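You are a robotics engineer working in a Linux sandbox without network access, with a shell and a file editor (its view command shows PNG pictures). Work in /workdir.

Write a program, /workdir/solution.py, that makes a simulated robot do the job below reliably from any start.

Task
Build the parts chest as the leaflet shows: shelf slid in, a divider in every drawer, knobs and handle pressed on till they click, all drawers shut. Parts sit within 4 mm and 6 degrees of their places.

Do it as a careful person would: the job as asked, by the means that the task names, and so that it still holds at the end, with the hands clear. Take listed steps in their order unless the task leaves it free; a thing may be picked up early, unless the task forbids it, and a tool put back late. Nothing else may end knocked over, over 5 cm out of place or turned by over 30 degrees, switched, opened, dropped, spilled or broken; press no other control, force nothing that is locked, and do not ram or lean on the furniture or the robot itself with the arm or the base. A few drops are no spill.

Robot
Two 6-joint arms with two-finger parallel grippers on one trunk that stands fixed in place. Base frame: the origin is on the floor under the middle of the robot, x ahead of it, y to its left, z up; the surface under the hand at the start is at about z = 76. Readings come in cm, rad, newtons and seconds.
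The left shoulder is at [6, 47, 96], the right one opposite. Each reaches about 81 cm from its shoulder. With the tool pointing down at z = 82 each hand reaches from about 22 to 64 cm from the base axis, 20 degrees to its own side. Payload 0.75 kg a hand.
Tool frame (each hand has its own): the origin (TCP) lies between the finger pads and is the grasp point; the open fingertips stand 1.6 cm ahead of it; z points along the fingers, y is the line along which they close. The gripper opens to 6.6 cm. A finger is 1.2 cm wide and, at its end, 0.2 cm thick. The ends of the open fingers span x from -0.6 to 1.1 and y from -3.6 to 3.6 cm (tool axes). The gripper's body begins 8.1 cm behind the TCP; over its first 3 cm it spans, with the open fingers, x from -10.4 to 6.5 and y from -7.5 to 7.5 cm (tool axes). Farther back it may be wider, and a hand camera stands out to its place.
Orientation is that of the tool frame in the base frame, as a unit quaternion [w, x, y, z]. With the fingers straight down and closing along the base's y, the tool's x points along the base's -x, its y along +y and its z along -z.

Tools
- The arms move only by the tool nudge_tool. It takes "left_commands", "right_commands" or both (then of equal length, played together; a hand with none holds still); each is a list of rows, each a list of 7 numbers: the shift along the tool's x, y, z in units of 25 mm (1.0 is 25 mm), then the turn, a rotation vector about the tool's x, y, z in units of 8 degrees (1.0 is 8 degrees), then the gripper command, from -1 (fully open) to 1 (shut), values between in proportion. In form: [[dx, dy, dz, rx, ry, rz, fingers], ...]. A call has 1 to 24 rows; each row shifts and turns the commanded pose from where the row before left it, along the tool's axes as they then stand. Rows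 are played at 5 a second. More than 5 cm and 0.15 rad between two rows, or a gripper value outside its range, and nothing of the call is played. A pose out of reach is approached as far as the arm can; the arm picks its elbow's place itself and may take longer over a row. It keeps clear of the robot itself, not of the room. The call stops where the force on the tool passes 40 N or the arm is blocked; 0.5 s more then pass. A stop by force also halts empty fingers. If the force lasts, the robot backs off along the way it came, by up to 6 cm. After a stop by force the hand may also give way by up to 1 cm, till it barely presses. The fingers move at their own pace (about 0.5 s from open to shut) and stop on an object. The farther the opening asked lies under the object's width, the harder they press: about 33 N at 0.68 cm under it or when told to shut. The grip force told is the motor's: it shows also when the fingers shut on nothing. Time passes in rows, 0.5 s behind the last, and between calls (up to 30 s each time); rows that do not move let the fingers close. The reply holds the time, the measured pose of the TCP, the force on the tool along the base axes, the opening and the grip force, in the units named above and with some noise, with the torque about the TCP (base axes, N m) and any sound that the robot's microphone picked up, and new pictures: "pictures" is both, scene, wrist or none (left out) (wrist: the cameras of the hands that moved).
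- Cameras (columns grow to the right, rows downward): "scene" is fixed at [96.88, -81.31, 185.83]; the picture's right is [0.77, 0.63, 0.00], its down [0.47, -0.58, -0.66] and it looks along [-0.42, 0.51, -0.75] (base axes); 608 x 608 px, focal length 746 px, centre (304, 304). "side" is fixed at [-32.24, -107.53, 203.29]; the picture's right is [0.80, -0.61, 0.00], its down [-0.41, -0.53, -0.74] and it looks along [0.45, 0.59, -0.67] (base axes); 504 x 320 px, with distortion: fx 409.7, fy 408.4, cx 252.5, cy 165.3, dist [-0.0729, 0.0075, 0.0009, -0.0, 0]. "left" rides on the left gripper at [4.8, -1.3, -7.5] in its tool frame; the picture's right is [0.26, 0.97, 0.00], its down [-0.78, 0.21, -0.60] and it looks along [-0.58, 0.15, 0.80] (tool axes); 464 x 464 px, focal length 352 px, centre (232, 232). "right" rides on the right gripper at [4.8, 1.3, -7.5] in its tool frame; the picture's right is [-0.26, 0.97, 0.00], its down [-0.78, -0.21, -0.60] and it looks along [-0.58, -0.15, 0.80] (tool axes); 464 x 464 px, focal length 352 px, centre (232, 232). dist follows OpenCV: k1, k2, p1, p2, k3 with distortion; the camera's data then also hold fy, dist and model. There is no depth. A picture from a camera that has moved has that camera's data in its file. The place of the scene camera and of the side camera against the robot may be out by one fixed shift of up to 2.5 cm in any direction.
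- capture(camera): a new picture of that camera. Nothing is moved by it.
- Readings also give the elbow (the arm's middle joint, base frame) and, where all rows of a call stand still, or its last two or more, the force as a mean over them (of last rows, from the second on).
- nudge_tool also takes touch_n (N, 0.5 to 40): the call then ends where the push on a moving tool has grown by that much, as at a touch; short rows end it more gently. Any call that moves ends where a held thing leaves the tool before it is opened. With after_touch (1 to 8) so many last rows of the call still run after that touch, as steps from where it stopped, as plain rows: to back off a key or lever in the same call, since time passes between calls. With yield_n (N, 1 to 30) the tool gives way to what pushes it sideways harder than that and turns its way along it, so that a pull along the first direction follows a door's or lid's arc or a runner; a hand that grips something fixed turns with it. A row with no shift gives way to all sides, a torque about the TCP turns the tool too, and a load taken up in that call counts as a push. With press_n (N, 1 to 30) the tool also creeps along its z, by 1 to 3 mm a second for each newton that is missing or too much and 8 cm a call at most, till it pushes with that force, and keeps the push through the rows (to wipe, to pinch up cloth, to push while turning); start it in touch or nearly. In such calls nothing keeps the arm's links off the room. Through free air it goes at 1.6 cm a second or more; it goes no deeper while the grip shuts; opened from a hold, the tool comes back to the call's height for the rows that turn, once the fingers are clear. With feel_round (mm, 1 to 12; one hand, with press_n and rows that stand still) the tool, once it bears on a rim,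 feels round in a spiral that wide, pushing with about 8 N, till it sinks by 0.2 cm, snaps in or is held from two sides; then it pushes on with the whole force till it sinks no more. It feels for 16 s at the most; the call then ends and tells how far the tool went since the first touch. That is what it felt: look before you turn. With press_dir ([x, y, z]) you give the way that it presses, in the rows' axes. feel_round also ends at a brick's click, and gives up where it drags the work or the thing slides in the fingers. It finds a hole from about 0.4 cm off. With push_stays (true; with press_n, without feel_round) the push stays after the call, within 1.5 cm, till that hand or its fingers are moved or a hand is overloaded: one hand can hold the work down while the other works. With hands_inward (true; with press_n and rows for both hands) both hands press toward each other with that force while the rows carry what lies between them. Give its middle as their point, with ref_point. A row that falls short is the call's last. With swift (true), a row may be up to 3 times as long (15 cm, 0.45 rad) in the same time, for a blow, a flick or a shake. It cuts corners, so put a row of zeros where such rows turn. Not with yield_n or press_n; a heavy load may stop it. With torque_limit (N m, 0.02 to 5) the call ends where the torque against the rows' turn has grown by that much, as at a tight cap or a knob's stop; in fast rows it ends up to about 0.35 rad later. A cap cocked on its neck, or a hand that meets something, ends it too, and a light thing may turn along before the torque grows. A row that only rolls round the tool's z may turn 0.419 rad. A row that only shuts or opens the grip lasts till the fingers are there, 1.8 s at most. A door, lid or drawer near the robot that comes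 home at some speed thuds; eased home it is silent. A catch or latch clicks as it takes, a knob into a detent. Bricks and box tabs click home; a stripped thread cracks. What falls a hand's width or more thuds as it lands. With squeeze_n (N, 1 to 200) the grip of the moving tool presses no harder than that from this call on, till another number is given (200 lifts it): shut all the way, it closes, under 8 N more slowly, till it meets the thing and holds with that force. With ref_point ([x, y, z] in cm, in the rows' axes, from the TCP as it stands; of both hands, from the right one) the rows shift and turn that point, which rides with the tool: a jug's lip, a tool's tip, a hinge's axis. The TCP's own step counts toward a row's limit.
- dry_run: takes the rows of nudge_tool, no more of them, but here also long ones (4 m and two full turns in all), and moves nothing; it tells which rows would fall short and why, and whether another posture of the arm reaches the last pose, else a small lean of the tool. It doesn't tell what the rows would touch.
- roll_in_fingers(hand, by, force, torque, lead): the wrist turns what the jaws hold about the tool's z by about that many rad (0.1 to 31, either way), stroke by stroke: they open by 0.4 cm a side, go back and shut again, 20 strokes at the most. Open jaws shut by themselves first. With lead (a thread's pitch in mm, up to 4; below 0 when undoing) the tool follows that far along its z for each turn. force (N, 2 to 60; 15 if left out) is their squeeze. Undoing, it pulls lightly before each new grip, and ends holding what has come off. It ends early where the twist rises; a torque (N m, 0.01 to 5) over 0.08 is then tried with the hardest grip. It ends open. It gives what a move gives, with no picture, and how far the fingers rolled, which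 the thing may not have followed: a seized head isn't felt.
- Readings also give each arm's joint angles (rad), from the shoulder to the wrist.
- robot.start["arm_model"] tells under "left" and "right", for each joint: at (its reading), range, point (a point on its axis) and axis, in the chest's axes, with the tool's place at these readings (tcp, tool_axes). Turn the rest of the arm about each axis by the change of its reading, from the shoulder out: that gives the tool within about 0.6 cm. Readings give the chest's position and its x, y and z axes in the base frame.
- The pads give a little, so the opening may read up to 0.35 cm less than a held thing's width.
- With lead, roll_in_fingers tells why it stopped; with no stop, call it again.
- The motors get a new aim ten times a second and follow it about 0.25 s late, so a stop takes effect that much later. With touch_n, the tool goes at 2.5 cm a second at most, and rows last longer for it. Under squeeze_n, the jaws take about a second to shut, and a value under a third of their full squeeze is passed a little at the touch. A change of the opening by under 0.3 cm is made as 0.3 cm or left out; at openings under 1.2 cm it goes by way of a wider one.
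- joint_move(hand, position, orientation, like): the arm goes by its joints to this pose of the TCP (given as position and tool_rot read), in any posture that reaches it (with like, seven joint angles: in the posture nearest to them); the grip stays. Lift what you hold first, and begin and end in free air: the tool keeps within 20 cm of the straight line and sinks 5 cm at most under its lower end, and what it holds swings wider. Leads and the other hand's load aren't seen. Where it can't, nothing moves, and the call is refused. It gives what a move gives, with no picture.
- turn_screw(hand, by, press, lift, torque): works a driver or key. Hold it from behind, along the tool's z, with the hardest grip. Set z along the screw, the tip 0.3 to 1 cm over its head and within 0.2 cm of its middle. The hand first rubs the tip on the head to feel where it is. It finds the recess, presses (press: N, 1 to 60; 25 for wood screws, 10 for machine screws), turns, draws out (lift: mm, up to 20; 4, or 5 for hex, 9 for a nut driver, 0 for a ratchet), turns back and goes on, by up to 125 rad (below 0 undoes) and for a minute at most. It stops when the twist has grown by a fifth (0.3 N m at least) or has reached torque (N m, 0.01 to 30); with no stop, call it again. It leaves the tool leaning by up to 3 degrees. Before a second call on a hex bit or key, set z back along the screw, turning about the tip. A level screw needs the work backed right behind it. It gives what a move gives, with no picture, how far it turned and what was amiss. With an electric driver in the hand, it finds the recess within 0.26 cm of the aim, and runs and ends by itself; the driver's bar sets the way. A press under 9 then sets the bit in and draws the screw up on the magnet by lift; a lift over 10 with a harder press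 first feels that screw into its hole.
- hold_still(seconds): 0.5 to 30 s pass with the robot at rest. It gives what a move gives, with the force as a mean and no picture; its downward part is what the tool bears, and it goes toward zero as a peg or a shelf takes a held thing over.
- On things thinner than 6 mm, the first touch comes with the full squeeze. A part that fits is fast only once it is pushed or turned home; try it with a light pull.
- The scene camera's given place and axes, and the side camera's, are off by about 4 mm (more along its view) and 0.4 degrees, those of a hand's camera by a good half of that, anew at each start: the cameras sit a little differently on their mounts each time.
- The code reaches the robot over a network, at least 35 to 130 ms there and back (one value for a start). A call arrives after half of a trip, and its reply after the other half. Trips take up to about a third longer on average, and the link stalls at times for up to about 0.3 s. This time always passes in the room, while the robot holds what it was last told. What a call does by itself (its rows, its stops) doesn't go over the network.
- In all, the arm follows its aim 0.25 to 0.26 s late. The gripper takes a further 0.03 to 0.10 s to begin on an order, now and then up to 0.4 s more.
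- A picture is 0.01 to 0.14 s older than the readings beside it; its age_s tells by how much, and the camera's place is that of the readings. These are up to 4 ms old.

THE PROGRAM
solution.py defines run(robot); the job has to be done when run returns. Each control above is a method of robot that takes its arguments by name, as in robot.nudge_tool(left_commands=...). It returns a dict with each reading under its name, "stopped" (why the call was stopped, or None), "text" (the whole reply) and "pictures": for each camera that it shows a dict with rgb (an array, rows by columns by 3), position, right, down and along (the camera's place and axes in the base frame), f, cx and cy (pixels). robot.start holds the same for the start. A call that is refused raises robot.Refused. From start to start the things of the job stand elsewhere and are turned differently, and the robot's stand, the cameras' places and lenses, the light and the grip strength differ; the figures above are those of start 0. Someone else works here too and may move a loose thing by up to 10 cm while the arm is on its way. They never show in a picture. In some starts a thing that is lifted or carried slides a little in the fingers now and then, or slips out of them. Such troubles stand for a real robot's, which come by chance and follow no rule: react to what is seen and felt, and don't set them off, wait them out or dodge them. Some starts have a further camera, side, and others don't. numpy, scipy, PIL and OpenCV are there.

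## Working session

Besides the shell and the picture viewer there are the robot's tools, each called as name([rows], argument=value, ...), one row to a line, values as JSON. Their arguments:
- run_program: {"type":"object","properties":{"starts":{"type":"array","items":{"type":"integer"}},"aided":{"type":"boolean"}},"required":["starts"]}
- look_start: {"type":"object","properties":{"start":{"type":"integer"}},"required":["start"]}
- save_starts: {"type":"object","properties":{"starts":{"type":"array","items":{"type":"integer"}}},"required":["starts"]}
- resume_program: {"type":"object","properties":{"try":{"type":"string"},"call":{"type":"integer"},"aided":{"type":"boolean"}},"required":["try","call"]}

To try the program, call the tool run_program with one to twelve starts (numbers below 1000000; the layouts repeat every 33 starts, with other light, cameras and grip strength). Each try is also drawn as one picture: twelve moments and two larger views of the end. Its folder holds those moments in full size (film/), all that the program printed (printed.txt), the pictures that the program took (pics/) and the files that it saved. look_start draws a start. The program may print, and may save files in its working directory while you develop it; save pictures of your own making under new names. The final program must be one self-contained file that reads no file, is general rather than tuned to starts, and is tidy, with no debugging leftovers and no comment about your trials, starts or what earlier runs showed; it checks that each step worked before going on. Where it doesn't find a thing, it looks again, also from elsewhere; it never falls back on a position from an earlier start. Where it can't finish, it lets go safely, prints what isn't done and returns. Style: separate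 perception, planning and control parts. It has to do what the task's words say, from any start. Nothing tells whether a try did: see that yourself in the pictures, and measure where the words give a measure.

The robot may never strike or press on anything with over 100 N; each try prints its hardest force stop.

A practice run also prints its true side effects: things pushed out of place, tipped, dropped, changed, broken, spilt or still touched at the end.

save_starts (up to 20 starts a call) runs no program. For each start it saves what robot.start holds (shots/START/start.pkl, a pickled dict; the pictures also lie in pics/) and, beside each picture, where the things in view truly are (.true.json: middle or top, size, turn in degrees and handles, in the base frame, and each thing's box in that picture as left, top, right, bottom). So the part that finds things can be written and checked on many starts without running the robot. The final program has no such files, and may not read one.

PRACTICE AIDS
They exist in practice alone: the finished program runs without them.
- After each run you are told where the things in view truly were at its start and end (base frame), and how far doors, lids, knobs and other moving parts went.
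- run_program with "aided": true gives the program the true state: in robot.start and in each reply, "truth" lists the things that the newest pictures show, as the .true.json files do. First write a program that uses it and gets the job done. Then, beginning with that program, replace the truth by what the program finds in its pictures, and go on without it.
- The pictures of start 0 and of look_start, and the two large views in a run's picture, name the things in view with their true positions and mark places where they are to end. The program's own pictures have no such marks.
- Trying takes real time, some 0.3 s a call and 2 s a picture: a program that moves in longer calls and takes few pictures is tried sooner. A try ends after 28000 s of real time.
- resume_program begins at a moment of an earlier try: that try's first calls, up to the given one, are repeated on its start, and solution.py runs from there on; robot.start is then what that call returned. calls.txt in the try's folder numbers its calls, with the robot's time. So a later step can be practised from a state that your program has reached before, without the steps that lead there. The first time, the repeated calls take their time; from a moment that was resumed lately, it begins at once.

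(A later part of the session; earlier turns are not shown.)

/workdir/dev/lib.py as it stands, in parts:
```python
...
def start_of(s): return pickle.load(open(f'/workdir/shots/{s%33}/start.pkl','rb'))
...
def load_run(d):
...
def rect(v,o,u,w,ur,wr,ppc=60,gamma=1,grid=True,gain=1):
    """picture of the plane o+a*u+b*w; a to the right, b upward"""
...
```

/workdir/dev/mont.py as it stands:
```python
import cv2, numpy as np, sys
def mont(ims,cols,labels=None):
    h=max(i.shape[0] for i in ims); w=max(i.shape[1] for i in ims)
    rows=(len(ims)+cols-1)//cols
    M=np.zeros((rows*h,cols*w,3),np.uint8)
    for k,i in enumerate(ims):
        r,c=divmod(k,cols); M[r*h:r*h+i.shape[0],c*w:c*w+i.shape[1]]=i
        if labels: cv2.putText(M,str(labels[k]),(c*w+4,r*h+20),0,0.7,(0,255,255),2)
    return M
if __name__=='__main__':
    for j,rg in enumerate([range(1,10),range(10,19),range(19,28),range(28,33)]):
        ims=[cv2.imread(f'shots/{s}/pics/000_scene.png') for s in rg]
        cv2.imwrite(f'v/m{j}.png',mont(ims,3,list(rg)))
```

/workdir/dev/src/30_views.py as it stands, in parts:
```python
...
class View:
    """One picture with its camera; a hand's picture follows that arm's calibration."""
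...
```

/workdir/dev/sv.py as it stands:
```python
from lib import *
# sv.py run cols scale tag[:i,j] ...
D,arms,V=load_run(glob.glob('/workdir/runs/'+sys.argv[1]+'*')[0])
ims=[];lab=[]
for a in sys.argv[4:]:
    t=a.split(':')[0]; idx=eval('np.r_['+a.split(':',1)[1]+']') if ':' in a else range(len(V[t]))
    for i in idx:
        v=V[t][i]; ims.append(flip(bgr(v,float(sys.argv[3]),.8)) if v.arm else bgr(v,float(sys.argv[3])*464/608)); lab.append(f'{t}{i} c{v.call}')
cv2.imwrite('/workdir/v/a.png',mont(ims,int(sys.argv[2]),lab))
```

View /workdir/v/a.png

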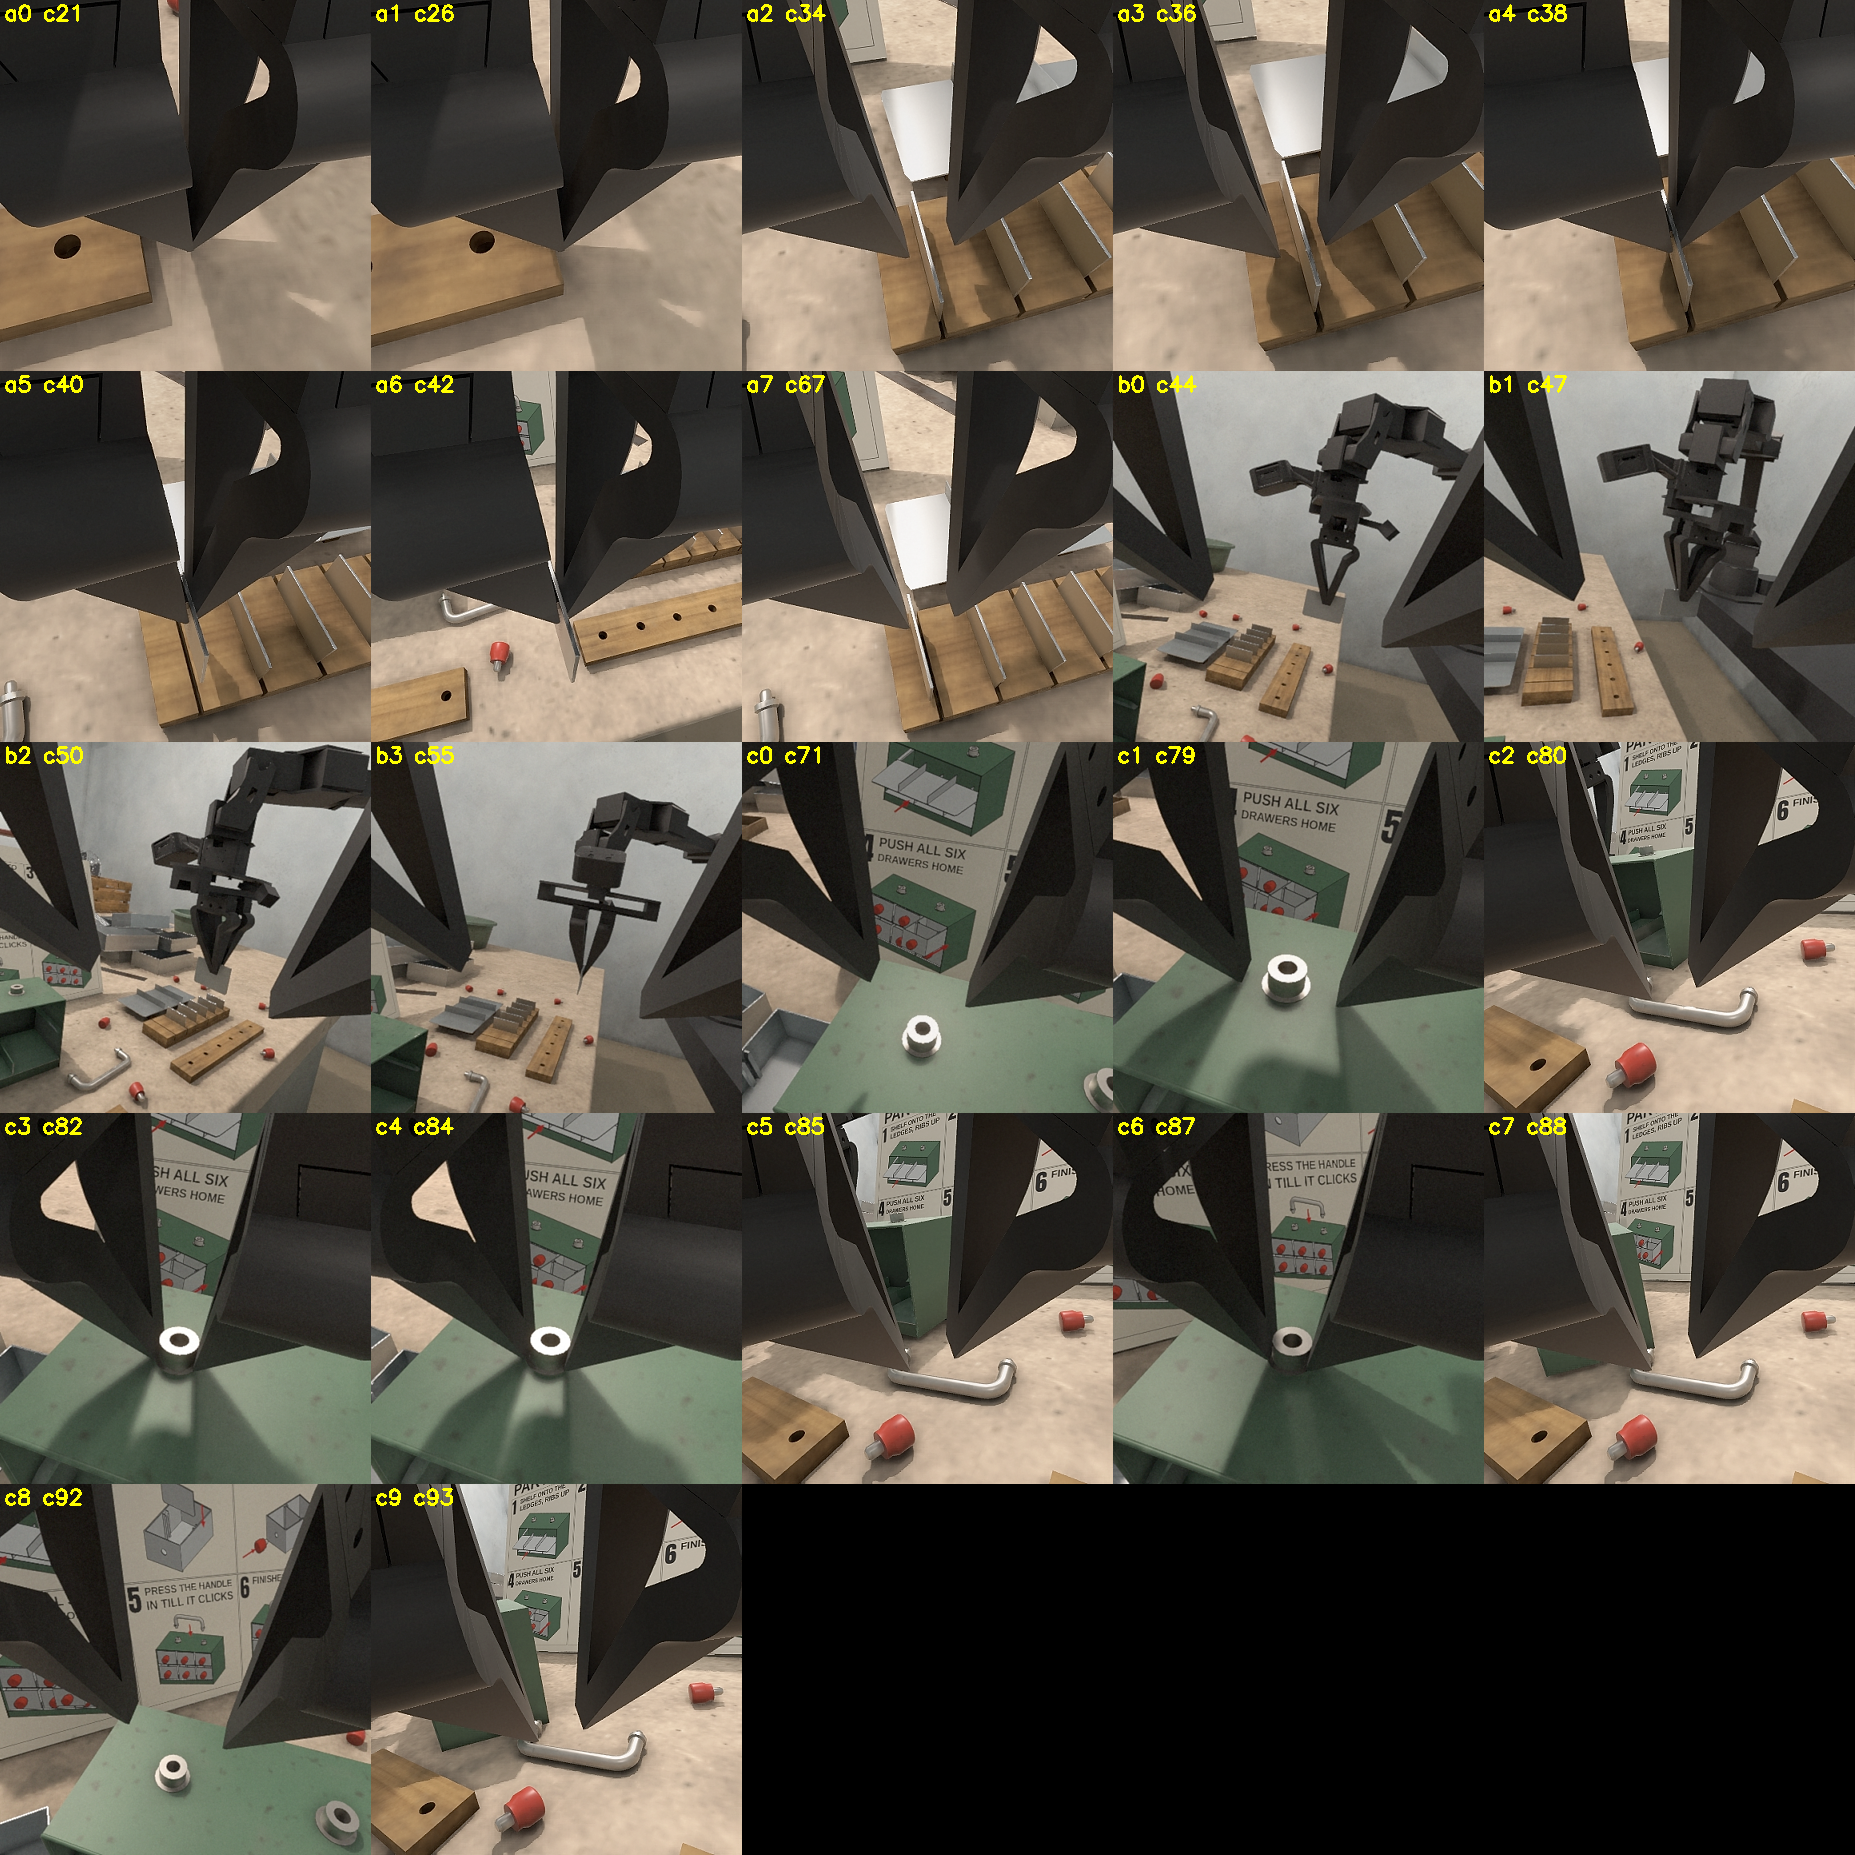

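```bash
cd /workdir/dev
cat > t.py <<'E'
from lib import *
D,arms,V=load_run('/workdir/runs/007_start31')
ims=[]
for i,ax in ((0,0),(1,0),(3,1)):
    T=V['bq'][i].tool
    ims.append(rect(V['b'][i],T[:3,3],T[:3,ax],-T[:3,2],(-13,10),(-5,28),27,.6))
cv2.imwrite('../v/a.png',mont(ims,3))
E
python3 t.py
```

```text
(no output)
```

View /workdir/v/a.png

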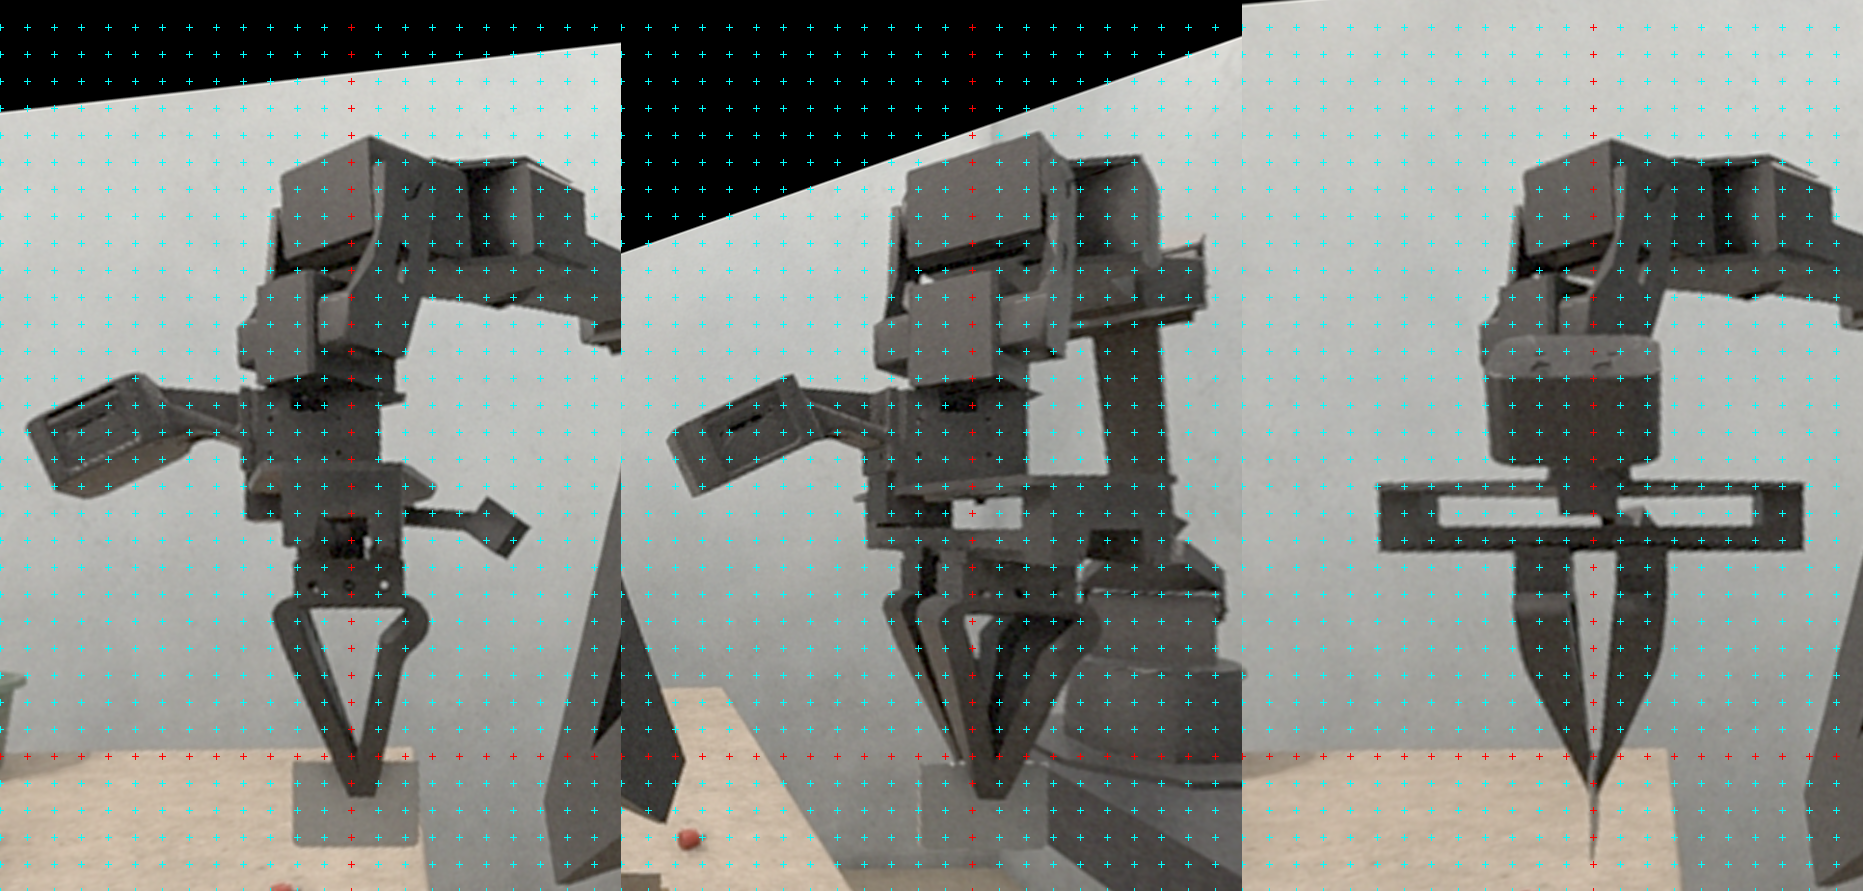

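```bash
cd /workdir/dev
cat > t.py <<'E'
from lib import *
ims=[]
for s in range(33):
    st=start_of(s); v=View(st['pictures']['scene'])
    ppc=4.4
    im=rect(v,(0,0,77),-Y,X,(-66,72),(33,84),ppc,.8,grid=False)
    for sg in (1,-1):
        for r in (58,70): cv2.circle(im,(int((-47*sg+66)*ppc),int((84-6)*ppc)),int(r*ppc),(255,255,0) if sg>0 else (255,0,255),1)
    ims.append(im)
cv2.imwrite('../v/a.png',mont(ims[:18],3,list(range(18))))
cv2.imwrite('../v/b.png',mont(ims[18:],3,list(range(18,33))))
E
python3 t.py
```

```text
(no output)
```

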